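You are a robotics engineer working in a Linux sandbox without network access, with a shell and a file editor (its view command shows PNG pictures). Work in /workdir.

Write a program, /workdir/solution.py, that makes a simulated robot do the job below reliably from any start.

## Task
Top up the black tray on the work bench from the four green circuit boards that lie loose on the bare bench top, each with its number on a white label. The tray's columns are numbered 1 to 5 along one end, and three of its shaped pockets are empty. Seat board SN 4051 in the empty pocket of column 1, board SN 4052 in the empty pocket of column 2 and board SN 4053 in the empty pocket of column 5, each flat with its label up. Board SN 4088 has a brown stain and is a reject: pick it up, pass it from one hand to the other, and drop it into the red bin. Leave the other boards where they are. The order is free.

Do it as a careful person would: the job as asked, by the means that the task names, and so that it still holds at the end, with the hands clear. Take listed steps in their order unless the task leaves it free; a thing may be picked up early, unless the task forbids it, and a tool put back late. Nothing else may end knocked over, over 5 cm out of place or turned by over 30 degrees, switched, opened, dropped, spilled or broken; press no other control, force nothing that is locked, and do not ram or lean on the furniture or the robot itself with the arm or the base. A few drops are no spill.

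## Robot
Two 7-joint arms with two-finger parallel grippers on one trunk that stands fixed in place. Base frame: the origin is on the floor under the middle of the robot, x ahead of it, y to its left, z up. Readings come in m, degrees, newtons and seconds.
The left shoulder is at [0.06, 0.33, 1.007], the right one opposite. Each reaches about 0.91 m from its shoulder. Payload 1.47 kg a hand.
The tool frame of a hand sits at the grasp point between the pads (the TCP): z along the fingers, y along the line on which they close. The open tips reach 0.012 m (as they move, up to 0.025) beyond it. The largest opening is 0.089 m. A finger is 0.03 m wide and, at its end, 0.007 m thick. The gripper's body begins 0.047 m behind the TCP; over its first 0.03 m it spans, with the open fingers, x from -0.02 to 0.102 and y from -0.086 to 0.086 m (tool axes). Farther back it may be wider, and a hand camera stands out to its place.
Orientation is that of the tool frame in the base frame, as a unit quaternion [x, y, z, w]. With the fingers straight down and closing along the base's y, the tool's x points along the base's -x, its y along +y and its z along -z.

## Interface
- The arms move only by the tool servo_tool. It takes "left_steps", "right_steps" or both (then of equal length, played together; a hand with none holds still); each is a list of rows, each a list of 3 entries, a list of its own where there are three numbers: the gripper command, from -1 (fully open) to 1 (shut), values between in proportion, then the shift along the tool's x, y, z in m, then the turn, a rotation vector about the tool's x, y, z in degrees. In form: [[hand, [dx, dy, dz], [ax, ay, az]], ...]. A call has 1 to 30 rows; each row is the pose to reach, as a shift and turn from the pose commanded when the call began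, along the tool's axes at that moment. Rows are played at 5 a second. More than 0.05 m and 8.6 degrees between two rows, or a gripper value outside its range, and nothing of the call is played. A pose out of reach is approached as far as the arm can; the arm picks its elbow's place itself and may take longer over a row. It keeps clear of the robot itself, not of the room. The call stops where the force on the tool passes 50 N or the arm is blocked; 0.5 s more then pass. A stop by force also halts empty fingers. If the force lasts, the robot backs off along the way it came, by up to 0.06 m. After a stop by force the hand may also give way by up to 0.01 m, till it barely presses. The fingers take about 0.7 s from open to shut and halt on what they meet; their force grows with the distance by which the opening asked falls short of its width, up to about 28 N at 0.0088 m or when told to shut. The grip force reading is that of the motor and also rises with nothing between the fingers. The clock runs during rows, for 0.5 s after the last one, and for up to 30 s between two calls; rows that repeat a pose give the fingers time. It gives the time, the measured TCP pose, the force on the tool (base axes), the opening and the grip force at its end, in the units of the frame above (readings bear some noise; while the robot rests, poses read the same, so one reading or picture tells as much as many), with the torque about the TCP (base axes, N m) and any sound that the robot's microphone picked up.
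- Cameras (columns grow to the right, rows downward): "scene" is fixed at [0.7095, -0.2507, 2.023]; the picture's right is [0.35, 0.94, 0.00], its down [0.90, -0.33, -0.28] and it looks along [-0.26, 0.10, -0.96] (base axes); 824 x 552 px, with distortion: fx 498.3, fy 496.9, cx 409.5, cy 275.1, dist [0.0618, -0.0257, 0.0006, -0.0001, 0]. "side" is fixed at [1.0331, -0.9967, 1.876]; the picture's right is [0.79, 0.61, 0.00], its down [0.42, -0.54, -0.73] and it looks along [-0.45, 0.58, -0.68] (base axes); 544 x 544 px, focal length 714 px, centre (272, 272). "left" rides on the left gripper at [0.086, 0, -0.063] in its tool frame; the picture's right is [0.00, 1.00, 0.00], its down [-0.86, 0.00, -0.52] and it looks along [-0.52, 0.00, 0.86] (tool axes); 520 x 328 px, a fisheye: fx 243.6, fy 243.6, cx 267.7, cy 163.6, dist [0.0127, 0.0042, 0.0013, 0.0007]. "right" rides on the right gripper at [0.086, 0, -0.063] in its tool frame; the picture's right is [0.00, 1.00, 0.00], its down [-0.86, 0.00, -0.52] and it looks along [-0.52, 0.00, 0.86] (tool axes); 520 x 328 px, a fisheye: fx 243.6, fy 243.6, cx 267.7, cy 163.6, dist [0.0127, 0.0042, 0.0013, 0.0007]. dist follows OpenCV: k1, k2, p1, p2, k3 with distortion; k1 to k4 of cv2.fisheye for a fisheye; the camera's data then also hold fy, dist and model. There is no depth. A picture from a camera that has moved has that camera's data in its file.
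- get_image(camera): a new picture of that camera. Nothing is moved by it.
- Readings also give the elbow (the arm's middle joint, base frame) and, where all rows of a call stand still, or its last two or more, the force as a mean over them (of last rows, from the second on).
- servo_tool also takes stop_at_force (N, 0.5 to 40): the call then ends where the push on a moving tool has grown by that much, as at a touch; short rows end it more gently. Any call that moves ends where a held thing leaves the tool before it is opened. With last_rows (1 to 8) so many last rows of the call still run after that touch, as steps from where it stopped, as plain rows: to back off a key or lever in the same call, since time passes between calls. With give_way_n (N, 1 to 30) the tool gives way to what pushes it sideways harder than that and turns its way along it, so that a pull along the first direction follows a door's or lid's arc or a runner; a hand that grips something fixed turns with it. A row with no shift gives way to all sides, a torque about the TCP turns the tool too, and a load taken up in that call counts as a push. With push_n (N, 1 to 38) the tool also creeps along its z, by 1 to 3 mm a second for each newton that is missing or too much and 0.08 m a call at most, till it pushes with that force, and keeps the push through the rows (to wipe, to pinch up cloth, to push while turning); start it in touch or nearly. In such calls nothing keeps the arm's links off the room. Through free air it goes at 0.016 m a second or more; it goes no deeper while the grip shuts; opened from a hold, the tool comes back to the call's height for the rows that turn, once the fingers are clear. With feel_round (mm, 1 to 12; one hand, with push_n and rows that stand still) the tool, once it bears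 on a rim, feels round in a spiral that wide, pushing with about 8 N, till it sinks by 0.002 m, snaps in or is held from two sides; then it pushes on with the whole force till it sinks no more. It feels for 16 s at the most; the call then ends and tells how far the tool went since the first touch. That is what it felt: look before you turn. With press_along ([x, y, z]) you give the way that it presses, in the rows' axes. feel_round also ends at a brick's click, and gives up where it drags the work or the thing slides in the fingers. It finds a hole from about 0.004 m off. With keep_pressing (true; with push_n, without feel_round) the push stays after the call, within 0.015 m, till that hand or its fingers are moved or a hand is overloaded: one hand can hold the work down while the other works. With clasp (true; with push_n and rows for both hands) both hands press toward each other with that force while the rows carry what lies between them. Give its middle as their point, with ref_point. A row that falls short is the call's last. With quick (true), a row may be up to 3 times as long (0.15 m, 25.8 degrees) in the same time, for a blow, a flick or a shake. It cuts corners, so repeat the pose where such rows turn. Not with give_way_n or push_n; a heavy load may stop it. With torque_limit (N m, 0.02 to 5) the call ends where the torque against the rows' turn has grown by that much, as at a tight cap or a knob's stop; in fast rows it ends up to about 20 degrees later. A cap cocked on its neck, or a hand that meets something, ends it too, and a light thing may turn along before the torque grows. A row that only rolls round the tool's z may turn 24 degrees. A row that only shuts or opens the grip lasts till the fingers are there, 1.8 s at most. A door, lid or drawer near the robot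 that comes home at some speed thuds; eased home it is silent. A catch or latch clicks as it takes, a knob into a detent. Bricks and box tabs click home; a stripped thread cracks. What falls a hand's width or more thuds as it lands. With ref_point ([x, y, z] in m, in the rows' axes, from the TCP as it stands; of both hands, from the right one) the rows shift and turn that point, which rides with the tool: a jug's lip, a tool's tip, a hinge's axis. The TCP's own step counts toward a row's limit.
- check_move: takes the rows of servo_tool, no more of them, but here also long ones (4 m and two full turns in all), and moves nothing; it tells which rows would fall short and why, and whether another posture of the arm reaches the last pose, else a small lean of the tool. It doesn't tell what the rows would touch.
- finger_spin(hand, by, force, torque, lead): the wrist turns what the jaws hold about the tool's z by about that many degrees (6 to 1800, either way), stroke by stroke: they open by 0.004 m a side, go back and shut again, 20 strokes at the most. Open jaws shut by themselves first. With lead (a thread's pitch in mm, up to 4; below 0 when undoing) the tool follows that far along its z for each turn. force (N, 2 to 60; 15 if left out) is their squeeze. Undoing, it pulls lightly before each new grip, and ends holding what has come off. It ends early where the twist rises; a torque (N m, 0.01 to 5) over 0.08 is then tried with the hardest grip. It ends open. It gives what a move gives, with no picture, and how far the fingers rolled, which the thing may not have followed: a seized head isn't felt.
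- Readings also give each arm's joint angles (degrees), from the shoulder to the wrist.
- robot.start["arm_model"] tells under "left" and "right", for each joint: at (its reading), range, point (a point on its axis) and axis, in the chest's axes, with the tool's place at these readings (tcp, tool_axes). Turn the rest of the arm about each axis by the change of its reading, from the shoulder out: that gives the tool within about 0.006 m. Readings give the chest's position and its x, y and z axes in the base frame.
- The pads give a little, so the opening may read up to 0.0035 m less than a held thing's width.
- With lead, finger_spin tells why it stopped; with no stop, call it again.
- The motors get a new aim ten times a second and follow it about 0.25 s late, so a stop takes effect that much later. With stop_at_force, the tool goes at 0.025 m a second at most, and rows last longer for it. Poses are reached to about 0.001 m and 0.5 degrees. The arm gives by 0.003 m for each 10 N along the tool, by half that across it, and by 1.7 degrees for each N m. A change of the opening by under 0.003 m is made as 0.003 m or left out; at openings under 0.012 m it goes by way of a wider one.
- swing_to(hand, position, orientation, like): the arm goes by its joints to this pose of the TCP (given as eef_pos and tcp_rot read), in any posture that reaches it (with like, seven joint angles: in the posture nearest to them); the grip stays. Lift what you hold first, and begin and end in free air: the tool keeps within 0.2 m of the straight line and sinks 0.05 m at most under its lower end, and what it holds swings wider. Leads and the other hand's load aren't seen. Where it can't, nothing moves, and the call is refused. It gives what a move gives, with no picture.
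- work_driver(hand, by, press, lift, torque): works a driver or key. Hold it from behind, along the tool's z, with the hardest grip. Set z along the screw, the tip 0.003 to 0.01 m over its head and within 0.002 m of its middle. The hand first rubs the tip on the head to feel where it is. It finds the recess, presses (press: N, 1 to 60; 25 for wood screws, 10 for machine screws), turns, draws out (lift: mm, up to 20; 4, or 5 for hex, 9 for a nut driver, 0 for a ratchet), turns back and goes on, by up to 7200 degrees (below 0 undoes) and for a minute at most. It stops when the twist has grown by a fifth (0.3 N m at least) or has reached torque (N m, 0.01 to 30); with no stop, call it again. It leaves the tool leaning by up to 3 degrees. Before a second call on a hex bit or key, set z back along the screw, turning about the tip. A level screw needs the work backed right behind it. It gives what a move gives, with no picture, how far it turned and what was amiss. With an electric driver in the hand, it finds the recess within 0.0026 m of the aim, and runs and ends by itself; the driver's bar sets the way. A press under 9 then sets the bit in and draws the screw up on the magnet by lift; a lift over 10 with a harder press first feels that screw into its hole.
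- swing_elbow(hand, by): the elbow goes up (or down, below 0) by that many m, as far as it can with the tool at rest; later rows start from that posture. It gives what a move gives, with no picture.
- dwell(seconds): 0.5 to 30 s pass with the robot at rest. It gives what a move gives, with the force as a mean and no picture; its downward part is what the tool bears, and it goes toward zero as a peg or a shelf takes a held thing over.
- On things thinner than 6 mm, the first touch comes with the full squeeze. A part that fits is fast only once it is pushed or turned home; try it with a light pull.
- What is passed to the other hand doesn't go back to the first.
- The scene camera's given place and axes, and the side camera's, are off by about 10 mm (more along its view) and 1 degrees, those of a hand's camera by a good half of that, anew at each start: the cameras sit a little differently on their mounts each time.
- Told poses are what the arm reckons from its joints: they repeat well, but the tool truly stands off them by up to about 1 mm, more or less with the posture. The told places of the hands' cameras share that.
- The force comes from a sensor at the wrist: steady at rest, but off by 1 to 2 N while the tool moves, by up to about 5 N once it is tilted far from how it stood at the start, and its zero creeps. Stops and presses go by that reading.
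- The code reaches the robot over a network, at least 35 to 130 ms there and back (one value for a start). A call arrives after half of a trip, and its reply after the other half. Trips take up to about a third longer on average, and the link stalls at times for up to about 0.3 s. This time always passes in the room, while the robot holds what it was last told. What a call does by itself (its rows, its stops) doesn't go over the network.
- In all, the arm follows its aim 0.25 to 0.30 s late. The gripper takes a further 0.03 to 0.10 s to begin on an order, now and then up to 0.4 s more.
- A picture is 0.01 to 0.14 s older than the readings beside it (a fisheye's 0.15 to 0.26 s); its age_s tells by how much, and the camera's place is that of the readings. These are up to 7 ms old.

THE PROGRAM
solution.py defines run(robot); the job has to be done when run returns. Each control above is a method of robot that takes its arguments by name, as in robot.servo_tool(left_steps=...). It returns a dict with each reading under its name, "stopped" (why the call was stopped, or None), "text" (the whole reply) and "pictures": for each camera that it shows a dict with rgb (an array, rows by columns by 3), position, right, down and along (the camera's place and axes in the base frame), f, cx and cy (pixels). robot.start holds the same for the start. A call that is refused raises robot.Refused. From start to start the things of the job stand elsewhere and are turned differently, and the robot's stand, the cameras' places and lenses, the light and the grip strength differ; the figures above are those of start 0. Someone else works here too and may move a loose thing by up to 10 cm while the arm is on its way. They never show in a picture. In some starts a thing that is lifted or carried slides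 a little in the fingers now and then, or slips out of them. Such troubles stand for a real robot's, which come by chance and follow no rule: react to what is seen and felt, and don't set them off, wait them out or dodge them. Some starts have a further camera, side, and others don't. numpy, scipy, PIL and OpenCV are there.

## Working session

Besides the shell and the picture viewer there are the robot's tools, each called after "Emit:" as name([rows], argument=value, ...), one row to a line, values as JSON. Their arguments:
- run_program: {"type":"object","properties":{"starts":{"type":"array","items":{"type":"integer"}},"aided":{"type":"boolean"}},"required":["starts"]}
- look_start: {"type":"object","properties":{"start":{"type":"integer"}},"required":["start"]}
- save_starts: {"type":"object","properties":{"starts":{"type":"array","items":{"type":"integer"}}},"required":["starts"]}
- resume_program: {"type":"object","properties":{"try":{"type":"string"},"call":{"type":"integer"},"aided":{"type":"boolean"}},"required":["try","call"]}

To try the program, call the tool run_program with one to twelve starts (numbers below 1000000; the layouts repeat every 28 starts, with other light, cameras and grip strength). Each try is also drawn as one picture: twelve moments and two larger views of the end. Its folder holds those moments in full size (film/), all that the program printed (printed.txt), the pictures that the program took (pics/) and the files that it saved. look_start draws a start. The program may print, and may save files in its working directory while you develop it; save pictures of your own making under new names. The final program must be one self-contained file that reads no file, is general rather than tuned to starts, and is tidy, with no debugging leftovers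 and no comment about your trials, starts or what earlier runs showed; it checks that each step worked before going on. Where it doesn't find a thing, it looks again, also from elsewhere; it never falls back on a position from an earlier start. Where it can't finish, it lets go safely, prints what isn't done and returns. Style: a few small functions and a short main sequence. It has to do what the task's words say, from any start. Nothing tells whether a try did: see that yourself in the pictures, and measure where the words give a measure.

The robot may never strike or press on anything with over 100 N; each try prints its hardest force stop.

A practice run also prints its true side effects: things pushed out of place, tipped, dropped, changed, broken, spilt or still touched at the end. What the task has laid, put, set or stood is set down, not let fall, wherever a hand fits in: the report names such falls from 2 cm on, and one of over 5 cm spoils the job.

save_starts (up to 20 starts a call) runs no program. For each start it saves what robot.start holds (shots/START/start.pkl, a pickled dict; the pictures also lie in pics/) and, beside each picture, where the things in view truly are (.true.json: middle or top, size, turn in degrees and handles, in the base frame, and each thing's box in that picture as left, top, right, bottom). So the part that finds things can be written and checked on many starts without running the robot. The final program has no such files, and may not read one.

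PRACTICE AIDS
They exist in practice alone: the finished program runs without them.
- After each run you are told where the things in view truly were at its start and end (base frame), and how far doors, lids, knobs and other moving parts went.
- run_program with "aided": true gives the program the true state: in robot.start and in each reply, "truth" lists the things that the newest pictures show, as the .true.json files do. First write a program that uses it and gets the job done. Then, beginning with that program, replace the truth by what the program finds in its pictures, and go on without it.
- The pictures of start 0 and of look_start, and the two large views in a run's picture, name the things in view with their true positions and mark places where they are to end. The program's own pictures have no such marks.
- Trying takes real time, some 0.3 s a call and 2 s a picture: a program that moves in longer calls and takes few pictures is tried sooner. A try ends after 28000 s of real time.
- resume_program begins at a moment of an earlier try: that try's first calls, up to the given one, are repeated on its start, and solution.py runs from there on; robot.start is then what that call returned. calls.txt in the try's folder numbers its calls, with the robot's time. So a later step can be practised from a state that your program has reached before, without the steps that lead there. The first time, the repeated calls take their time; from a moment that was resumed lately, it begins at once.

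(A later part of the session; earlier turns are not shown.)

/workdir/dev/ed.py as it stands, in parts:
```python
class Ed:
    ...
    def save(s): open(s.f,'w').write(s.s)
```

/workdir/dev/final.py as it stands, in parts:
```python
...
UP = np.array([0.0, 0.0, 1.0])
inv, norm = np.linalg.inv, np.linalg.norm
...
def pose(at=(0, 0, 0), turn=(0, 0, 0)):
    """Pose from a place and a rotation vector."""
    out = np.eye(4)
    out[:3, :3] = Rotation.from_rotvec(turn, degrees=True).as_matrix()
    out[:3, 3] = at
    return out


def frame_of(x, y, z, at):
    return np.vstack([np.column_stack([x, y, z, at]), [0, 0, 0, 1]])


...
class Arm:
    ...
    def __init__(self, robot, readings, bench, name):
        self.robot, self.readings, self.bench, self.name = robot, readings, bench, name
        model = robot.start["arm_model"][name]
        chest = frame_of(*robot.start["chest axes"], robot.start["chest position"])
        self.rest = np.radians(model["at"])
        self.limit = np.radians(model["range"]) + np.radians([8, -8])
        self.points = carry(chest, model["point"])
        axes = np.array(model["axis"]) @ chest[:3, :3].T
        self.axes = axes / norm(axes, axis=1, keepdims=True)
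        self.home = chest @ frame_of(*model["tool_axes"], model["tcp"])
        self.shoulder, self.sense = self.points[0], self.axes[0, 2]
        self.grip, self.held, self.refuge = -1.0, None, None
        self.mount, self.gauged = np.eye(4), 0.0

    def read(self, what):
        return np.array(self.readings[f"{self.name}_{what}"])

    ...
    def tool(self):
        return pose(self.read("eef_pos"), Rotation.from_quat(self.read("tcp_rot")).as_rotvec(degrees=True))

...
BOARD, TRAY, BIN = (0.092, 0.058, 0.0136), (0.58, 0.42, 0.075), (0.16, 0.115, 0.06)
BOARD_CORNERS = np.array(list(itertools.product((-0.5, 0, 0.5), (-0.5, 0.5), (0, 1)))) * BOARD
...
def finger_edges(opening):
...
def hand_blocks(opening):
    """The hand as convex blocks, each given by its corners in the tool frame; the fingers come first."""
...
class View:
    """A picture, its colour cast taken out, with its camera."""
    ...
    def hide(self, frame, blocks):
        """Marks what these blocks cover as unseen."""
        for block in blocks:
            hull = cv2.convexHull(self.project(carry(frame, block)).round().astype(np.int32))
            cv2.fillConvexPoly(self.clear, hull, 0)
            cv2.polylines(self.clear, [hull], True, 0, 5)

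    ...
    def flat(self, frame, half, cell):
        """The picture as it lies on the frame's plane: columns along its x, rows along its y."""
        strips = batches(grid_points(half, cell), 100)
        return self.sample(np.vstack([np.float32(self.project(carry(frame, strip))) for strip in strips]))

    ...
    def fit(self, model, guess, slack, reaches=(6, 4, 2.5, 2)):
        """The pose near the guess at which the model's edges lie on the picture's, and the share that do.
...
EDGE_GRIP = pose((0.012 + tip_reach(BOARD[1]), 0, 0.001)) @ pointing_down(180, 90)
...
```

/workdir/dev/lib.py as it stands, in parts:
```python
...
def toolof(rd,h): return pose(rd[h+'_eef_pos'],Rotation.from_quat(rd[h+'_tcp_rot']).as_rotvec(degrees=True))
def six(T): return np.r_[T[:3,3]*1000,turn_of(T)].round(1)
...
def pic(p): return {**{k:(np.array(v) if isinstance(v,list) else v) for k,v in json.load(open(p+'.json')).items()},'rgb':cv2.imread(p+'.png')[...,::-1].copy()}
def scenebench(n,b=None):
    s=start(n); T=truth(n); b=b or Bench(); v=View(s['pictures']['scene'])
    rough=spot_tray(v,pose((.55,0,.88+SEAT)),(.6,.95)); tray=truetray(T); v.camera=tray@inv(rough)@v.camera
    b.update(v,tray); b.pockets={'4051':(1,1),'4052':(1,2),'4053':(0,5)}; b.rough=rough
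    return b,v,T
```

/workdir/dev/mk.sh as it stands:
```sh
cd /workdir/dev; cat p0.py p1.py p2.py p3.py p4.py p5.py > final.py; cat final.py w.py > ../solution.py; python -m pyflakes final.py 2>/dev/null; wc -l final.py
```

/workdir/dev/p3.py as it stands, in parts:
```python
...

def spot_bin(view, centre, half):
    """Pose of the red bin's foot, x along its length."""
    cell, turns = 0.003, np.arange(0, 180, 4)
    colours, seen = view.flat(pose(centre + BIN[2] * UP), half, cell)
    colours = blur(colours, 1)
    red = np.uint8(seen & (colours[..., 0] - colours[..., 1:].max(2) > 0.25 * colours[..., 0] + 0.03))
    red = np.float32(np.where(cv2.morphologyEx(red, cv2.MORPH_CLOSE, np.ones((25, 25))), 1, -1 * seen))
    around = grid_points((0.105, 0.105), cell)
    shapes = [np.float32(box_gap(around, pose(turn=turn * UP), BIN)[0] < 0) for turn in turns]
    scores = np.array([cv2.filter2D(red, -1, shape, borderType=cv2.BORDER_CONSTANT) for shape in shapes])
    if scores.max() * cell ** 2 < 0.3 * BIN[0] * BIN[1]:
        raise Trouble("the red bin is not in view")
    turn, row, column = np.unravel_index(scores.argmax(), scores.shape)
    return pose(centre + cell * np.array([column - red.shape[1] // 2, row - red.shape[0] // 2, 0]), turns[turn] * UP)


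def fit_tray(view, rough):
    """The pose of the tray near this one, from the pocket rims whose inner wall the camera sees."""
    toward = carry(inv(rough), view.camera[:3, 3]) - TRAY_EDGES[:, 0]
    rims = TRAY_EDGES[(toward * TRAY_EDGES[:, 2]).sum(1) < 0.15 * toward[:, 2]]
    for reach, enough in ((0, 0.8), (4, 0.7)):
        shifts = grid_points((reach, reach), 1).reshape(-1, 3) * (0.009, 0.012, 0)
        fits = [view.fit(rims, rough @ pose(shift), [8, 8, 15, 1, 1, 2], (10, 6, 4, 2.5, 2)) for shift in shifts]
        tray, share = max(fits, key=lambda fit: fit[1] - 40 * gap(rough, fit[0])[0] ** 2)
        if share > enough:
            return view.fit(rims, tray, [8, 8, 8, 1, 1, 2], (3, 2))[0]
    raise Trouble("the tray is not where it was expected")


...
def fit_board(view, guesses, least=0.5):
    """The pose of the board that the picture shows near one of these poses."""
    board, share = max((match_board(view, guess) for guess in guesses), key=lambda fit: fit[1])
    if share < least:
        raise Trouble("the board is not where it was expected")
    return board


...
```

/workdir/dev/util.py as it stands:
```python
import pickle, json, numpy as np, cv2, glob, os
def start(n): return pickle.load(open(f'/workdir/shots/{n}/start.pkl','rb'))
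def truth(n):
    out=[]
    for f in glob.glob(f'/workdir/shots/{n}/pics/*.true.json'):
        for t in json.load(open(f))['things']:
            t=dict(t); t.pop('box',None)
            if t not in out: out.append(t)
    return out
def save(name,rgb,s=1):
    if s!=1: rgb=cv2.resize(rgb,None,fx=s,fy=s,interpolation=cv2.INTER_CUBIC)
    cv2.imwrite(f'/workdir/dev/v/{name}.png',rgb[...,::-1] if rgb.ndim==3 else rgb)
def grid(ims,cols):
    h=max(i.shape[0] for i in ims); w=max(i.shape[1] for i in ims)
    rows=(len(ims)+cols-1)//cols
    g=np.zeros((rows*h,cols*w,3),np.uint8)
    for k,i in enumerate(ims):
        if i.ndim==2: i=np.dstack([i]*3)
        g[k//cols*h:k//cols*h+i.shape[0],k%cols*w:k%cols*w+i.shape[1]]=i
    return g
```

Emit:
run_program(starts=[427,428,429,430,431,432,433,434,435,436,437,439])

```text
start 427: the program ran to its end; ended at 465 s after 268 calls; force stops 0; side effects: none; picture: runs/043_start427/film.png
truly, at the start (base frame, m): circuit board middle [0.475, 0.517, 0.887], turned -107.0 degrees; rework bin middle [0.458, -0.477, 0.91], turned -179.0 degrees; circuit board middle [0.561, 0.343, 0.887], turned -131.0 degrees; station tray pocket B1 top [0.61, 0.04, 0.914], turned -90.0 degrees; circuit board middle [0.559, 0.199, 0.887], turned 120.0 degrees; station tray pocket B2 top [0.61, -0.034, 0.913], turned -90.0 degrees; circuit board middle [0.757, -0.424, 0.887], turned -164.0 degrees; station tray pocket A5 top [0.498, -0.254, 0.911], turned -90.0 degrees; circuit board middle [0.498, 0.04, 0.92], turned -90.0 degrees; circuit board middle [0.498, -0.18, 0.919], turned -90.0 degrees; circuit board middle [0.498, -0.107, 0.919], turned -91.0 degrees; circuit board middle [0.498, -0.034, 0.92], turned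 -91.0 degrees; circuit board middle [0.61, -0.18, 0.919], turned -90.0 degrees; tester power switch middle [0.697, 0.16, 0.966], turned to 0.0 degrees (shut 0.0, open 90.0); circuit board middle [0.61, -0.254, 0.918], turned -89.0 degrees; circuit board middle [0.61, -0.108, 0.919], turned -90.0 degrees
truly, at the end (base frame, m): circuit board middle [0.436, -0.48, 0.891], turned -71.0 degrees; rework bin middle [0.457, -0.477, 0.91], turned -179.0 degrees; circuit board middle [0.611, 0.039, 0.92], turned -90.0 degrees; station tray pocket B1 top [0.61, 0.04, 0.914], turned -90.0 degrees; circuit board middle [0.61, -0.034, 0.92], turned -90.0 degrees; station tray pocket B2 top [0.61, -0.034, 0.913], turned -90.0 degrees; circuit board middle [0.498, -0.255, 0.918], turned -90.0 degrees; station tray pocket A5 top [0.498, -0.254, 0.911], turned -90.0 degrees
truly, parts that move: tester power switch turns from 0 (shut) to 90 (open) degrees: 0 at the start, 0 to 0 on the way, 0 at the end; green start button slides from 0 (shut) to 4 (open) mm: -0 at the start, -0 to -0 on the way, -0 at the end; white near button slides from 0 (shut) to 4 (open) mm: -0 at the start, -0 to -0 on the way, -0 at the end; black far button slides from 0 (shut) to 4 (open) mm: -0 at the start, -0 to -0 on the way, -0 at the end; red stop button slides from 0 (shut) to 7 (open) mm: 0 at the start, 0 to 0 on the way, 0 at the end; drive switch turns from 0 (shut) to 90 (open) degrees: 0 at the start, 0 to 0 on the way, 0 at the end; clamp switch turns from 0 (shut) to 90 (open) degrees: 0 at the start, 0 to 0 on the way, 0 at the end; yellow read button slides from 0 (shut) to 4 (open) mm: -0 at the start, -0 to -0 on the way, -0 at the end
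Setback: the board slipped out of the left hand
Setback: the board slipped out of the left hand

start 428: the program ran to its end; ended at 421 s after 240 calls; force stops 0; side effects: none; picture: runs/043_start428/film.png
truly, at the start (base frame, m): circuit board middle [0.515, 0.425, 0.887], turned 65.0 degrees; rework bin middle [0.6, -0.464, 0.91], turned 6.0 degrees; circuit board middle [0.608, 0.133, 0.887], turned 82.0 degrees; station tray pocket B1 top [0.61, 0.005, 0.911], turned -90.0 degrees; circuit board middle [0.556, 0.279, 0.887], turned -35.0 degrees; station tray pocket B2 top [0.61, -0.069, 0.911], turned -90.0 degrees; circuit board middle [0.796, -0.421, 0.887], turned -121.0 degrees; station tray pocket A5 top [0.498, -0.289, 0.911], turned -90.0 degrees; circuit board middle [0.498, -0.215, 0.918], turned -90.0 degrees; circuit board middle [0.498, -0.142, 0.918], turned -91.0 degrees; circuit board middle [0.498, -0.068, 0.918], turned -91.0 degrees; circuit board middle [0.498, 0.005, 0.918], turned -90.0 degrees; circuit board middle [0.61, -0.215, 0.918], turned -90.0 degrees; circuit board middle [0.61, -0.143, 0.918], turned -90.0 degrees; circuit board middle [0.61, -0.289, 0.918], turned -89.0 degrees; tester power switch middle [0.697, 0.21, 0.966], turned to 0.0 degrees (shut 0.0, open 90.0)
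truly, at the end (base frame, m): circuit board middle [0.573, -0.458, 0.891], turned -92.0 degrees; rework bin middle [0.6, -0.464, 0.91], turned 6.0 degrees; circuit board middle [0.61, 0.005, 0.918], turned -90.0 degrees; station tray pocket B1 top [0.61, 0.005, 0.911], turned -90.0 degrees; circuit board middle [0.61, -0.069, 0.918], turned -90.0 degrees; station tray pocket B2 top [0.61, -0.069, 0.911], turned -90.0 degrees; circuit board middle [0.498, -0.289, 0.918], turned -90.0 degrees; station tray pocket A5 top [0.498, -0.289, 0.911], turned -90.0 degrees
truly, parts that move: tester power switch turns from 0 (shut) to 90 (open) degrees: 0 at the start, 0 to 0 on the way, 0 at the end; green start button slides from 0 (shut) to 4 (open) mm: -0 at the start, -0 to -0 on the way, -0 at the end; white near button slides from 0 (shut) to 4 (open) mm: -0 at the start, -0 to -0 on the way, -0 at the end; black far button slides from 0 (shut) to 4 (open) mm: -0 at the start, -0 to -0 on the way, -0 at the end; red stop button slides from 0 (shut) to 7 (open) mm: 0 at the start, 0 to 0 on the way, 0 at the end; drive switch turns from 0 (shut) to 90 (open) degrees: 0 at the start, 0 to 0 on the way, 0 at the end; clamp switch turns from 0 (shut) to 90 (open) degrees: 0 at the start, 0 to 0 on the way, 0 at the end; test probes slides from 0 (shut) to 3 (open) mm: -0 at the start, -0 to -0 on the way, -0 at the end
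Setback: the board is not where it was expected

start 429: the program ran to its end; ended at 478 s after 263 calls; force stops 0; side effects: none; picture: runs/043_start429/film.png
truly, at the start (base frame, m): circuit board middle [0.449, 0.451, 0.887], turned -103.0 degrees; rework bin middle [0.46, -0.454, 0.91], turned -180.0 degrees; circuit board middle [0.525, 0.303, 0.887], turned 65.0 degrees; station tray pocket B1 top [0.61, -0.007, 0.911], turned -90.0 degrees; circuit board middle [0.484, 0.138, 0.887], turned 42.0 degrees; station tray pocket B2 top [0.61, -0.08, 0.911], turned -90.0 degrees; circuit board middle [0.816, -0.48, 0.887], turned 123.0 degrees; station tray pocket A5 top [0.498, -0.301, 0.911], turned -90.0 degrees; circuit board middle [0.498, -0.006, 0.918], turned -90.0 degrees; circuit board middle [0.498, -0.08, 0.918], turned -91.0 degrees; circuit board middle [0.498, -0.154, 0.918], turned -91.0 degrees; circuit board middle [0.498, -0.227, 0.918], turned -90.0 degrees; tester power switch middle [0.697, 0.21, 0.966], turned to 0.0 degrees (shut 0.0, open 90.0); circuit board middle [0.61, -0.155, 0.918], turned -90.0 degrees; circuit board middle [0.61, -0.227, 0.918], turned -90.0 degrees
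truly, at the end (base frame, m): circuit board middle [0.443, -0.448, 0.891], turned -66.0 degrees; rework bin middle [0.459, -0.454, 0.91], turned 180.0 degrees; circuit board middle [0.61, -0.007, 0.918], turned -90.0 degrees; station tray pocket B1 top [0.61, -0.007, 0.911], turned -90.0 degrees; circuit board middle [0.611, -0.08, 0.918], turned -90.0 degrees; station tray pocket B2 top [0.61, -0.08, 0.911], turned -90.0 degrees; circuit board middle [0.498, -0.302, 0.918], turned -90.0 degrees; station tray pocket A5 top [0.498, -0.301, 0.911], turned -90.0 degrees
truly, parts that move: tester power switch turns from 0 (shut) to 90 (open) degrees: 0 at the start, 0 to 0 on the way, 0 at the end; green start button slides from 0 (shut) to 4 (open) mm: -0 at the start, -0 to -0 on the way, -0 at the end; white near button slides from 0 (shut) to 4 (open) mm: -0 at the start, -0 to -0 on the way, -0 at the end; black far button slides from 0 (shut) to 4 (open) mm: -0 at the start, -0 to -0 on the way, -0 at the end; drive switch turns from 0 (shut) to 90 (open) degrees: 0 at the start, 0 to 0 on the way, 0 at the end; clamp switch turns from 0 (shut) to 90 (open) degrees: 0 at the start, 0 to 0 on the way, 0 at the end; yellow read button slides from 0 (shut) to 4 (open) mm: -0 at the start, -0 to -0 on the way, -0 at the end; red stop button slides from 0 (shut) to 7 (open) mm: 0 at the start, 0 to 0 on the way, 0 at the end
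Setback: the board slipped out of the left hand
Setback: the board is not where it was expected

start 430: the program ran to its end; ended at 371 s after 222 calls; force stops 0; side effects: none; picture: runs/043_start430/film.png
truly, at the start (base frame, m): circuit board middle [0.551, 0.429, 0.887], turned -26.0 degrees; rework bin middle [0.443, -0.389, 0.91], turned 116.0 degrees; circuit board middle [0.564, 0.28, 0.887], turned -169.0 degrees; station tray pocket B1 top [0.61, 0.08, 0.911], turned -90.0 degrees; circuit board middle [0.43, 0.38, 0.887], turned -84.0 degrees; station tray pocket B2 top [0.61, 0.007, 0.911], turned -90.0 degrees; circuit board middle [0.81, -0.345, 0.887], turned 133.0 degrees; station tray pocket A5 top [0.498, -0.214, 0.911], turned -90.0 degrees; circuit board middle [0.498, 0.081, 0.918], turned -90.0 degrees; circuit board middle [0.498, 0.007, 0.918], turned -91.0 degrees; circuit board middle [0.498, -0.14, 0.918], turned -90.0 degrees; circuit board middle [0.498, -0.067, 0.918], turned -91.0 degrees; circuit board middle [0.61, -0.14, 0.918], turned -90.0 degrees; circuit board middle [0.611, -0.213, 0.918], turned -89.0 degrees; tester power switch middle [0.697, 0.21, 0.966], turned to 0.0 degrees (shut 0.0, open 90.0); circuit board middle [0.61, -0.068, 0.918], turned -90.0 degrees
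truly, at the end (base frame, m): circuit board middle [0.453, -0.412, 0.891], turned 41.0 degrees; rework bin middle [0.443, -0.389, 0.91], turned 116.0 degrees; circuit board middle [0.61, 0.082, 0.918], turned -90.0 degrees; station tray pocket B1 top [0.61, 0.08, 0.911], turned -90.0 degrees; circuit board middle [0.61, 0.007, 0.918], turned -89.0 degrees; station tray pocket B2 top [0.61, 0.006, 0.911], turned -90.0 degrees; circuit board middle [0.498, -0.215, 0.918], turned -90.0 degrees; station tray pocket A5 top [0.498, -0.214, 0.911], turned -90.0 degrees
truly, parts that move: tester power switch turns from 0 (shut) to 90 (open) degrees: 0 at the start, 0 to 0 on the way, 0 at the end; green start button slides from 0 (shut) to 4 (open) mm: -0 at the start, -0 to -0 on the way, -0 at the end; white near button slides from 0 (shut) to 4 (open) mm: -0 at the start, -0 to -0 on the way, -0 at the end; black far button slides from 0 (shut) to 4 (open) mm: -0 at the start, -0 to -0 on the way, -0 at the end; drive switch turns from 0 (shut) to 90 (open) degrees: 0 at the start, 0 to 0 on the way, 0 at the end; clamp switch turns from 0 (shut) to 90 (open) degrees: 0 at the start, 0 to 0 on the way, 0 at the end; red stop button slides from 0 (shut) to 7 (open) mm: 0 at the start, 0 to 0 on the way, 0 at the end; yellow read button slides from 0 (shut) to 4 (open) mm: -0 at the start, -0 to -0 on the way, -0 at the end
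Setback: the board slipped out of the left hand

start 431: the program ran to its end; ended at 410 s after 227 calls; force stops 0; side effects: none; picture: runs/043_start431/film.png
truly, at the start (base frame, m): circuit board middle [0.468, 0.197, 0.887], turned -17.0 degrees; rework bin middle [0.627, -0.484, 0.91], turned -6.0 degrees; circuit board middle [0.653, 0.389, 0.887], turned -46.0 degrees; station tray pocket B1 top [0.66, 0.031, 0.911], turned -90.0 degrees; circuit board middle [0.645, 0.217, 0.887], turned 110.0 degrees; station tray pocket B2 top [0.66, -0.043, 0.911], turned -90.0 degrees; circuit board middle [0.792, -0.395, 0.887], turned 72.0 degrees; station tray pocket A5 top [0.548, -0.263, 0.911], turned -90.0 degrees; circuit board middle [0.548, 0.031, 0.918], turned -90.0 degrees; circuit board middle [0.548, -0.042, 0.918], turned -91.0 degrees; circuit board middle [0.548, -0.116, 0.918], turned -91.0 degrees; circuit board middle [0.548, -0.189, 0.918], turned -90.0 degrees; tester power switch middle [0.747, 0.16, 0.966], turned to 0.0 degrees (shut 0.0, open 90.0)
truly, at the end (base frame, m): circuit board middle [0.605, -0.472, 0.891], turned -94.0 degrees; rework bin middle [0.626, -0.484, 0.91], turned -6.0 degrees; circuit board middle [0.661, 0.031, 0.918], turned -90.0 degrees; station tray pocket B1 top [0.66, 0.031, 0.911], turned -90.0 degrees; circuit board middle [0.661, -0.043, 0.918], turned -90.0 degrees; station tray pocket B2 top [0.66, -0.043, 0.911], turned -90.0 degrees; circuit board middle [0.548, -0.264, 0.918], turned -90.0 degrees; station tray pocket A5 top [0.548, -0.263, 0.911], turned -90.0 degrees
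truly, parts that move: tester power switch turns from 0 (shut) to 90 (open) degrees: 0 at the start, 0 to 0 on the way, 0 at the end; green start button slides from 0 (shut) to 4 (open) mm: -0 at the start, -0 to -0 on the way, -0 at the end; white near button slides from 0 (shut) to 4 (open) mm: -0 at the start, -0 to -0 on the way, -0 at the end; black far button slides from 0 (shut) to 4 (open) mm: -0 at the start, -0 to -0 on the way, -0 at the end; drive switch turns from 0 (shut) to 90 (open) degrees: 0 at the start, 0 to 0 on the way, 0 at the end; clamp switch turns from 0 (shut) to 90 (open) degrees: 0 at the start, 0 to 0 on the way, 0 at the end; red stop button slides from 0 (shut) to 7 (open) mm: 0 at the start, 0 to 0 on the way, 0 at the end; tester lid turns from 0 (shut) to 100 (open) degrees: 100 at the start, 100 to 100 on the way, 100 at the end
Setback: the board is not where it was expected

start 432: the program ran to its end; ended at 353 s after 200 calls; force stops 0; side effects: none; picture: runs/043_start432/film.png
truly, at the start (base frame, m): circuit board middle [0.436, 0.446, 0.887], turned 68.0 degrees; rework bin middle [0.497, -0.44, 0.91], turned 1.0 degrees; circuit board middle [0.537, 0.282, 0.887], turned 0.0 degrees; station tray pocket B1 top [0.61, 0.001, 0.911], turned -90.0 degrees; circuit board middle [0.422, 0.276, 0.887], turned -4.0 degrees; station tray pocket B2 top [0.61, -0.073, 0.911], turned -90.0 degrees; circuit board middle [0.725, -0.469, 0.887], turned 123.0 degrees; station tray pocket A5 top [0.498, -0.293, 0.911], turned -90.0 degrees; circuit board middle [0.498, -0.219, 0.918], turned -90.0 degrees; circuit board middle [0.498, -0.146, 0.918], turned -91.0 degrees; circuit board middle [0.498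, -0.072, 0.918], turned -91.0 degrees; circuit board middle [0.498, 0.001, 0.918], turned -90.0 degrees; circuit board middle [0.61, -0.219, 0.918], turned -90.0 degrees; circuit board middle [0.61, -0.147, 0.918], turned -90.0 degrees; circuit board middle [0.61, -0.293, 0.918], turned -89.0 degrees; tester power switch middle [0.697, 0.21, 0.966], turned to 0.0 degrees (shut 0.0, open 90.0)
truly, at the end (base frame, m): circuit board middle [0.471, -0.431, 0.891], turned -92.0 degrees; rework bin middle [0.497, -0.44, 0.91], turned 1.0 degrees; circuit board middle [0.61, 0.001, 0.918], turned -90.0 degrees; station tray pocket B1 top [0.61, 0.001, 0.911], turned -90.0 degrees; circuit board middle [0.61, -0.074, 0.918], turned -90.0 degrees; station tray pocket B2 top [0.61, -0.073, 0.911], turned -90.0 degrees; circuit board middle [0.499, -0.294, 0.918], turned -90.0 degrees; station tray pocket A5 top [0.498, -0.293, 0.911], turned -90.0 degrees
truly, parts that move: tester power switch turns from 0 (shut) to 90 (open) degrees: 0 at the start, 0 to 0 on the way, 0 at the end; green start button slides from 0 (shut) to 4 (open) mm: -0 at the start, -0 to -0 on the way, -0 at the end; white near button slides from 0 (shut) to 4 (open) mm: -0 at the start, -0 to -0 on the way, -0 at the end; black far button slides from 0 (shut) to 4 (open) mm: -0 at the start, -0 to -0 on the way, -0 at the end; red stop button slides from 0 (shut) to 7 (open) mm: 0 at the start, 0 to 0 on the way, 0 at the end; drive switch turns from 0 (shut) to 90 (open) degrees: 0 at the start, 0 to 0 on the way, 0 at the end; clamp switch turns from 0 (shut) to 90 (open) degrees: 0 at the start, 0 to 0 on the way, 0 at the end; tester lid turns from 0 (shut) to 100 (open) degrees: 100 at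 the start, 100 to 100 on the way, 100 at the end

start 433: the program ran to its end; ended at 422 s after 243 calls; force stops 0; side effects: none; picture: runs/043_start433/film.png
truly, at the start (base frame, m): circuit board middle [0.466, 0.476, 0.887], turned -171.0 degrees; rework bin middle [0.46, -0.269, 0.91], turned 180.0 degrees; circuit board middle [0.573, 0.454, 0.887], turned -85.0 degrees; station tray pocket B1 top [0.61, 0.178, 0.911], turned -90.0 degrees; circuit board middle [0.583, 0.333, 0.887], turned 116.0 degrees; station tray pocket B2 top [0.61, 0.104, 0.911], turned -90.0 degrees; circuit board middle [0.778, -0.409, 0.887], turned 95.0 degrees; station tray pocket A5 top [0.498, -0.116, 0.911], turned -90.0 degrees; circuit board middle [0.498, 0.178, 0.918], turned -90.0 degrees; circuit board middle [0.498, 0.105, 0.918], turned -91.0 degrees; circuit board middle [0.498, 0.031, 0.918], turned -91.0 degrees; circuit board middle [0.498, -0.042, 0.918], turned -90.0 degrees; circuit board middle [0.61, 0.03, 0.918], turned -90.0 degrees
truly, at the end (base frame, m): circuit board middle [0.46, -0.277, 0.891], turned -111.0 degrees; rework bin middle [0.46, -0.269, 0.91], turned 180.0 degrees; circuit board middle [0.611, 0.177, 0.918], turned -90.0 degrees; station tray pocket B1 top [0.61, 0.178, 0.911], turned -90.0 degrees; circuit board middle [0.608, 0.106, 0.918], turned -90.0 degrees; station tray pocket B2 top [0.61, 0.104, 0.911], turned -90.0 degrees; circuit board middle [0.498, -0.116, 0.918], turned -91.0 degrees; station tray pocket A5 top [0.498, -0.116, 0.911], turned -90.0 degrees
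truly, parts that move: white near button slides from 0 (shut) to 4 (open) mm: -0 at the start, -0 to -0 on the way, -0 at the end; black far button slides from 0 (shut) to 4 (open) mm: -0 at the start, -0 to -0 on the way, -0 at the end; drive switch turns from 0 (shut) to 90 (open) degrees: 0 at the start, 0 to 0 on the way, 0 at the end; clamp switch turns from 0 (shut) to 90 (open) degrees: 0 at the start, 0 to 0 on the way, 0 at the end; red stop button slides from 0 (shut) to 7 (open) mm: 0 at the start, 0 to 0 on the way, 0 at the end; red air valve turns from 0 (shut) to 90 (open) degrees: 0 at the start, 0 to 0 on the way, 0 at the end; tester power switch turns from 0 (shut) to 90 (open) degrees: 0 at the start, 0 to 0 on the way, 0 at the end; green start button slides from 0 (shut) to 4 (open) mm: -0 at the start, -0 to -0 on the way, -0 at the end
Setback: the red bin is not in view

start 434: the program ran to its end; ended at 317 s after 191 calls; force stops 0; side effects: none; picture: runs/043_start434/film.png
truly, at the start (base frame, m): circuit board middle [0.438, 0.568, 0.887], turned 61.0 degrees; rework bin middle [0.549, -0.455, 0.91], turned 170.0 degrees; circuit board middle [0.588, 0.33, 0.887], turned 7.0 degrees; station tray pocket B1 top [0.61, 0.095, 0.914], turned -90.0 degrees; circuit board middle [0.481, 0.248, 0.887], turned 167.0 degrees; station tray pocket B2 top [0.61, 0.021, 0.913], turned -90.0 degrees; circuit board middle [0.759, -0.469, 0.887], turned 50.0 degrees; station tray pocket A5 top [0.498, -0.199, 0.911], turned -90.0 degrees; circuit board middle [0.498, 0.096, 0.92], turned -90.0 degrees; circuit board middle [0.498, 0.023, 0.92], turned -91.0 degrees; circuit board middle [0.498, -0.051, 0.919],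 turned -91.0 degrees; circuit board middle [0.498, -0.124, 0.919], turned -90.0 degrees; tester power switch middle [0.697, 0.21, 0.966], turned to 0.0 degrees (shut 0.0, open 90.0); circuit board middle [0.61, -0.051, 0.919], turned -90.0 degrees
truly, at the end (base frame, m): circuit board middle [0.521, -0.449, 0.891], turned -98.0 degrees; rework bin middle [0.549, -0.455, 0.91], turned 170.0 degrees; circuit board middle [0.609, 0.096, 0.92], turned -90.0 degrees; station tray pocket B1 top [0.61, 0.095, 0.914], turned -90.0 degrees; circuit board middle [0.609, 0.02, 0.92], turned -90.0 degrees; station tray pocket B2 top [0.61, 0.021, 0.913], turned -90.0 degrees; circuit board middle [0.498, -0.198, 0.918], turned -90.0 degrees; station tray pocket A5 top [0.498, -0.199, 0.911], turned -90.0 degrees
truly, parts that move: tester power switch turns from 0 (shut) to 90 (open) degrees: 0 at the start, 0 to 0 on the way, 0 at the end; green start button slides from 0 (shut) to 4 (open) mm: -0 at the start, -0 to -0 on the way, -0 at the end; white near button slides from 0 (shut) to 4 (open) mm: -0 at the start, -0 to -0 on the way, -0 at the end; black far button slides from 0 (shut) to 4 (open) mm: -0 at the start, -0 to -0 on the way, -0 at the end; red stop button slides from 0 (shut) to 7 (open) mm: 0 at the start, 0 to 0 on the way, 0 at the end; drive switch turns from 0 (shut) to 90 (open) degrees: 0 at the start, 0 to 0 on the way, 0 at the end; clamp switch turns from 0 (shut) to 90 (open) degrees: 0 at the start, 0 to 0 on the way, 0 at the end; test probes slides from 0 (shut) to 3 (open) mm: -0 at the start, -0 to -0 on the way, -0 at the end

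start 435: the program ran to its end; ended at 342 s after 196 calls; force stops 0; side effects: none; picture: runs/043_start435/film.png
truly, at the start (base frame, m): circuit board middle [0.539, 0.313, 0.887], turned 122.0 degrees; rework bin middle [0.46, -0.521, 0.91], turned 180.0 degrees; circuit board middle [0.574, 0.184, 0.887], turned 30.0 degrees; station tray pocket B1 top [0.61, -0.077, 0.911], turned -90.0 degrees; circuit board middle [0.426, 0.06, 0.887], turned -74.0 degrees; station tray pocket B2 top [0.61, -0.151, 0.911], turned -90.0 degrees; circuit board middle [0.674, -0.585, 0.887], turned -137.0 degrees; station tray pocket A5 top [0.498, -0.371, 0.911], turned -90.0 degrees; circuit board middle [0.498, -0.077, 0.918], turned -90.0 degrees; circuit board middle [0.498, -0.297, 0.918], turned -90.0 degrees; circuit board middle [0.498, -0.224, 0.918], turned -91.0 degrees; circuit board middle [0.497, -0.15, 0.918], turned -91.0 degrees; tester power switch middle [0.697, 0.16, 0.966], turned to 0.0 degrees (shut 0.0, open 90.0); circuit board middle [0.61, -0.297, 0.918], turned -90.0 degrees; circuit board middle [0.61, -0.371, 0.918], turned -89.0 degrees; circuit board middle [0.61, -0.225, 0.918], turned -90.0 degrees
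truly, at the end (base frame, m): circuit board middle [0.437, -0.521, 0.891], turned -80.0 degrees; rework bin middle [0.459, -0.521, 0.91], turned 180.0 degrees; circuit board middle [0.611, -0.077, 0.918], turned -91.0 degrees; station tray pocket B1 top [0.61, -0.077, 0.911], turned -90.0 degrees; circuit board middle [0.609, -0.149, 0.918], turned -90.0 degrees; station tray pocket B2 top [0.61, -0.151, 0.911], turned -90.0 degrees; circuit board middle [0.499, -0.371, 0.918], turned -91.0 degrees; station tray pocket A5 top [0.498, -0.371, 0.911], turned -90.0 degrees
truly, parts that move: tester power switch turns from 0 (shut) to 90 (open) degrees: 0 at the start, 0 to 0 on the way, 0 at the end; green start button slides from 0 (shut) to 4 (open) mm: -0 at the start, -0 to -0 on the way, -0 at the end; white near button slides from 0 (shut) to 4 (open) mm: -0 at the start, -0 to -0 on the way, -0 at the end; black far button slides from 0 (shut) to 4 (open) mm: -0 at the start, -0 to -0 on the way, -0 at the end; red stop button slides from 0 (shut) to 7 (open) mm: 0 at the start, 0 to 0 on the way, 0 at the end; drive switch turns from 0 (shut) to 90 (open) degrees: 0 at the start, 0 to 0 on the way, 0 at the end; clamp switch turns from 0 (shut) to 90 (open) degrees: 0 at the start, 0 to 0 on the way, 0 at the end; test probes slides from 0 (shut) to 3 (open) mm: -0 at the start, -0 to -0 on the way, -0 at the end

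start 436: the program ran to its end; ended at 423 s after 245 calls; force stops 0; side effects: none; picture: runs/043_start436/film.png
truly, at the start (base frame, m): circuit board middle [0.527, 0.404, 0.887], turned 94.0 degrees; rework bin middle [0.534, -0.449, 0.91], turned 166.0 degrees; circuit board middle [0.533, 0.244, 0.887], turned 36.0 degrees; station tray pocket B1 top [0.61, 0.009, 0.911], turned -90.0 degrees; circuit board middle [0.471, 0.132, 0.887], turned 94.0 degrees; station tray pocket B2 top [0.61, -0.065, 0.911], turned -90.0 degrees; circuit board middle [0.661, -0.668, 0.887], turned -57.0 degrees; station tray pocket A5 top [0.498, -0.285, 0.911], turned -90.0 degrees; circuit board middle [0.498, 0.009, 0.918], turned -90.0 degrees; circuit board middle [0.498, -0.064, 0.918], turned -91.0 degrees; circuit board middle [0.498, -0.211, 0.918], turned -90.0 degrees; circuit board middle [0.498, -0.138, 0.918], turned -91.0 degrees; tester power switch middle [0.697, 0.21, 0.966], turned to 0.0 degrees (shut 0.0, open 90.0); circuit board middle [0.61, -0.211, 0.918], turned -90.0 degrees; circuit board middle [0.61, -0.139, 0.918], turned -90.0 degrees; circuit board middle [0.61, -0.285, 0.918], turned -89.0 degrees
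truly, at the end (base frame, m): circuit board middle [0.513, -0.433, 0.891], turned -99.0 degrees; rework bin middle [0.533, -0.449, 0.91], turned 166.0 degrees; circuit board middle [0.611, 0.009, 0.918], turned -90.0 degrees; station tray pocket B1 top [0.61, 0.009, 0.911], turned -90.0 degrees; circuit board middle [0.609, -0.063, 0.918], turned -90.0 degrees; station tray pocket B2 top [0.61, -0.065, 0.911], turned -90.0 degrees; circuit board middle [0.498, -0.284, 0.918], turned -90.0 degrees; station tray pocket A5 top [0.498, -0.285, 0.911], turned -90.0 degrees
truly, parts that move: tester power switch turns from 0 (shut) to 90 (open) degrees: 0 at the start, 0 to 0 on the way, 0 at the end; green start button slides from 0 (shut) to 4 (open) mm: -0 at the start, -0 to -0 on the way, -0 at the end; white near button slides from 0 (shut) to 4 (open) mm: -0 at the start, -0 to -0 on the way, -0 at the end; black far button slides from 0 (shut) to 4 (open) mm: -0 at the start, -0 to -0 on the way, -0 at the end; red stop button slides from 0 (shut) to 7 (open) mm: 0 at the start, 0 to 0 on the way, 0 at the end; drive switch turns from 0 (shut) to 90 (open) degrees: 0 at the start, 0 to 0 on the way, 0 at the end; clamp switch turns from 0 (shut) to 90 (open) degrees: 0 at the start, 0 to 0 on the way, 0 at the end; test probes slides from 0 (shut) to 3 (open) mm: -0 at the start, -0 to -0 on the way, -0 at the end
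Setback: the board is not where it was expected

start 437: the program ran to its end; ended at 590 s after 329 calls; force stops 0; side effects: none; picture: runs/043_start437/film.png
truly, at the start (base frame, m): circuit board middle [0.487, 0.512, 0.887], turned -115.0 degrees; rework bin middle [0.508, -0.426, 0.91], turned -61.0 degrees; circuit board middle [0.544, 0.361, 0.887], turned -106.0 degrees; station tray pocket B1 top [0.61, 0.072, 0.911], turned -90.0 degrees; circuit board middle [0.597, 0.203, 0.887], turned 151.0 degrees; station tray pocket B2 top [0.61, -0.002, 0.911], turned -90.0 degrees; circuit board middle [0.671, -0.353, 0.887], turned -105.0 degrees; station tray pocket A5 top [0.498, -0.222, 0.911], turned -90.0 degrees; circuit board middle [0.498, -0.148, 0.918], turned -90.0 degrees; circuit board middle [0.498, -0.075, 0.918], turned -91.0 degrees; circuit board middle [0.498, 0.072, 0.918], turned -90.0 degrees; circuit board middle [0.498, -0.001, 0.918], turned -91.0 degrees; circuit board middle [0.61, -0.148, 0.918], turned -90.0 degrees; circuit board middle [0.61, -0.076, 0.918], turned -90.0 degrees; circuit board middle [0.61, -0.222, 0.918], turned -89.0 degrees; station tray middle [0.66, -0.075, 0.917], turned -90.0 degrees
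truly, at the end (base frame, m): circuit board middle [0.514, -0.449, 0.891], turned 37.0 degrees; rework bin middle [0.508, -0.427, 0.91], turned -61.0 degrees; circuit board middle [0.611, 0.073, 0.918], turned -90.0 degrees; station tray pocket B1 top [0.61, 0.072, 0.911], turned -90.0 degrees; circuit board middle [0.61, -0.002, 0.918], turned -90.0 degrees; station tray pocket B2 top [0.61, -0.002, 0.911], turned -90.0 degrees; circuit board middle [0.497, -0.222, 0.918], turned -90.0 degrees; station tray pocket A5 top [0.498, -0.222, 0.911], turned -90.0 degrees
truly, parts that move: green start button slides from 0 (shut) to 4 (open) mm: -0 at the start, -0 to -0 on the way, -0 at the end; white near button slides from 0 (shut) to 4 (open) mm: -0 at the start, -0 to -0 on the way, -0 at the end; drive switch turns from 0 (shut) to 90 (open) degrees: 0 at the start, 0 to 0 on the way, 0 at the end; black far button slides from 0 (shut) to 4 (open) mm: -0 at the start, -0 to -0 on the way, -0 at the end; clamp switch turns from 0 (shut) to 90 (open) degrees: 0 at the start, 0 to 0 on the way, 0 at the end; red stop button slides from 0 (shut) to 7 (open) mm: 0 at the start, 0 to 0 on the way, 0 at the end; tester power switch turns from 0 (shut) to 90 (open) degrees: 0 at the start, 0 to 0 on the way, 0 at the end; test probes slides from 0 (shut) to 3 (open) mm: -0 at the start, -0 to -0 on the way, -0 at the end
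Setback: the board slipped out of the left hand
Setback: the board slipped out of the left hand
Setback: the board slipped out of the left hand

start 439: the program ran to its end; ended at 442 s after 244 calls; force stops 0; side effects: none; picture: runs/043_start439/film.png
truly, at the start (base frame, m): circuit board middle [0.513, 0.263, 0.887], turned 82.0 degrees; rework bin middle [0.46, -0.52, 0.91], turned 180.0 degrees; circuit board middle [0.592, 0.093, 0.887], turned -173.0 degrees; station tray pocket B1 top [0.61, -0.073, 0.911], turned -90.0 degrees; circuit board middle [0.476, 0.093, 0.887], turned -164.0 degrees; station tray pocket B2 top [0.61, -0.147, 0.911], turned -90.0 degrees; circuit board middle [0.776, -0.597, 0.887], turned 87.0 degrees; station tray pocket A5 top [0.498, -0.367, 0.911], turned -90.0 degrees; circuit board middle [0.498, -0.22, 0.918], turned -91.0 degrees; circuit board middle [0.498, -0.293, 0.918], turned -90.0 degrees; circuit board middle [0.497, -0.146, 0.918], turned -91.0 degrees; circuit board middle [0.498, -0.073, 0.918], turned -90.0 degrees; circuit board middle [0.61, -0.221, 0.918], turned -90.0 degrees; circuit board middle [0.61, -0.293, 0.918], turned -90.0 degrees; tester power switch middle [0.697, 0.16, 0.966], turned to 0.0 degrees (shut 0.0, open 90.0); circuit board middle [0.61, -0.367, 0.918], turned -89.0 degrees
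truly, at the end (base frame, m): circuit board middle [0.435, -0.519, 0.891], turned -86.0 degrees; rework bin middle [0.459, -0.52, 0.91], turned 180.0 degrees; circuit board middle [0.61, -0.071, 0.918], turned -90.0 degrees; station tray pocket B1 top [0.61, -0.073, 0.911], turned -90.0 degrees; circuit board middle [0.61, -0.148, 0.918], turned -91.0 degrees; station tray pocket B2 top [0.61, -0.147, 0.911], turned -90.0 degrees; circuit board middle [0.499, -0.367, 0.918], turned -90.0 degrees; station tray pocket A5 top [0.498, -0.367, 0.911], turned -90.0 degrees
truly, parts that move: tester power switch turns from 0 (shut) to 90 (open) degrees: 0 at the start, 0 to 0 on the way, 0 at the end; green start button slides from 0 (shut) to 4 (open) mm: -0 at the start, -0 to -0 on the way, -0 at the end; white near button slides from 0 (shut) to 4 (open) mm: -0 at the start, -0 to -0 on the way, -0 at the end; black far button slides from 0 (shut) to 4 (open) mm: -0 at the start, -0 to -0 on the way, -0 at the end; red stop button slides from 0 (shut) to 7 (open) mm: 0 at the start, 0 to 0 on the way, 0 at the end; drive switch turns from 0 (shut) to 90 (open) degrees: 0 at the start, 0 to 0 on the way, 0 at the end; clamp switch turns from 0 (shut) to 90 (open) degrees: 0 at the start, 0 to 0 on the way, 0 at the end; test probes slides from 0 (shut) to 3 (open) mm: -0 at the start, -0 to -0 on the way, -0 at the end
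Setback: the board is not where it was expected
```

```bash
cd /workdir/dev; mkdir -p old11; cp p?.py final.py old11/; python - <<'EOF'
from lib import *
import glob,os
R='/workdir/runs/043_start433/pics/'
ns=sorted(os.path.basename(p)[:-4] for p in glob.glob(R+'*.png')); print(ns)
sc=[i for i,n in enumerate(ns) if 'scene' in n and not n.startswith('000')]
k=sc[-1]; ims=[]
for n in ns[k-2:k+4]:
    im=pic(R+n)['rgb']; im=cv2.resize(im,(416,262),interpolation=cv2.INTER_AREA); cv2.putText(im,n,(5,20),0,.6,(255,255,0),2); ims.append(im)
save('g',grid(ims,3))
EOF
```

```text
['000_left', '000_right', '000_scene', '000_side', '007_left', '014_right', '015_scene', '021_left', '026_left', '034_left', '042_left', '046_left', '053_left', '055_left', '067_left', '072_left', '077_left', '084_left', '089_left', '094_left', '096_left', '107_left', '118_right', '124_right', '131_right', '136_right', '143_right', '145_right', '157_right', '166_left', '172_left', '179_left', '183_left', '195_left', '207_right', '211_right', '222_scene', '228_left', '237_right', '245_left', '249_left', '262_right', '266_right', '270_right', '280_right']
```

View /workdir/dev/v/g.png

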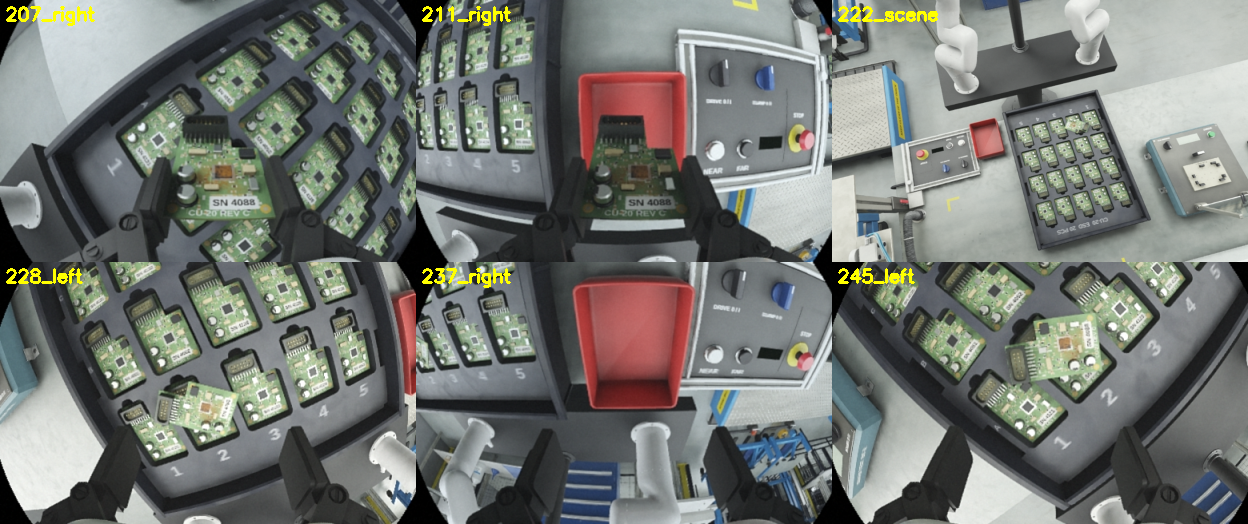

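```bash
cd /workdir/dev; cat > t_433.py <<'EOF'
from lib import *
R='/workdir/runs/043_start433/pics/'
def cam(p): return frame_of(*(p[k] for k in ("right","down","along","position")))
s=start(0); TOLD=inv(toolof(s,'right'))@cam(s['pictures']['right'])
def gauge(n):
    v=View(pic(R+n)); tool=v.camera@inv(TOLD)
    f,share=v.fit(finger_edges(.0888),tool,[6,6,6,.3,.3,.6],(20,12,6,3,2))
    return inv(v.camera)@tool@inv(f)@v.camera,share
M,sh=max((gauge(n) for n in ('014_right','118_right','237_right')),key=lambda x:x[1])
v=View(pic(R+'211_right')); tool=v.camera@inv(TOLD); v.camera=v.camera@M; v.hide(tool,hand_blocks(.058)[:4])
B=fit_board(v,[tool@pose(0.02*UP,(0,d,0))@pose(-0.02*UP)@inv(EDGE_GRIP) for d in (0,-10,10)],.3); v.hide(B,[BOARD_CORNERS])
true=pose((.46,-.269,.88))
print('seen',v.flat(true@pose(BIN[2]*UP),np.divide(BIN[:2],2),.01)[1].mean())
src=open('p3.py').read(); src=src[src.index('def spot_bin'):src.index('def fit_tray')].replace('if scores.max() * cell ** 2 < 0.3 * BIN[0] * BIN[1]:','print("score",scores.max()*cell**2/BIN[0]/BIN[1])\n    if 0:')
exec(src); print(six(spot_bin(v,true[:3,3],(.22,.22))))
EOF
python t_433.py
```

```text
seen 0.3393665158371041
score 0.31891307
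[ 463. -269.  880.    0.    0.    0.]
```

```bash
cd /workdir; sed -i 's/< 0.3 \* BIN\[0\] \* BIN\[1\]/< 0.2 * BIN[0] * BIN[1]/' dev/p3.py; sh dev/mk.sh; cp dev/final.py solution.py; diff dev/old11/final.py solution.py; python -c "import solution"
```

```text
1314 final.py
630c630
<     if scores.max() * cell ** 2 < 0.3 * BIN[0] * BIN[1]:
---
>     if scores.max() * cell ** 2 < 0.2 * BIN[0] * BIN[1]:
```

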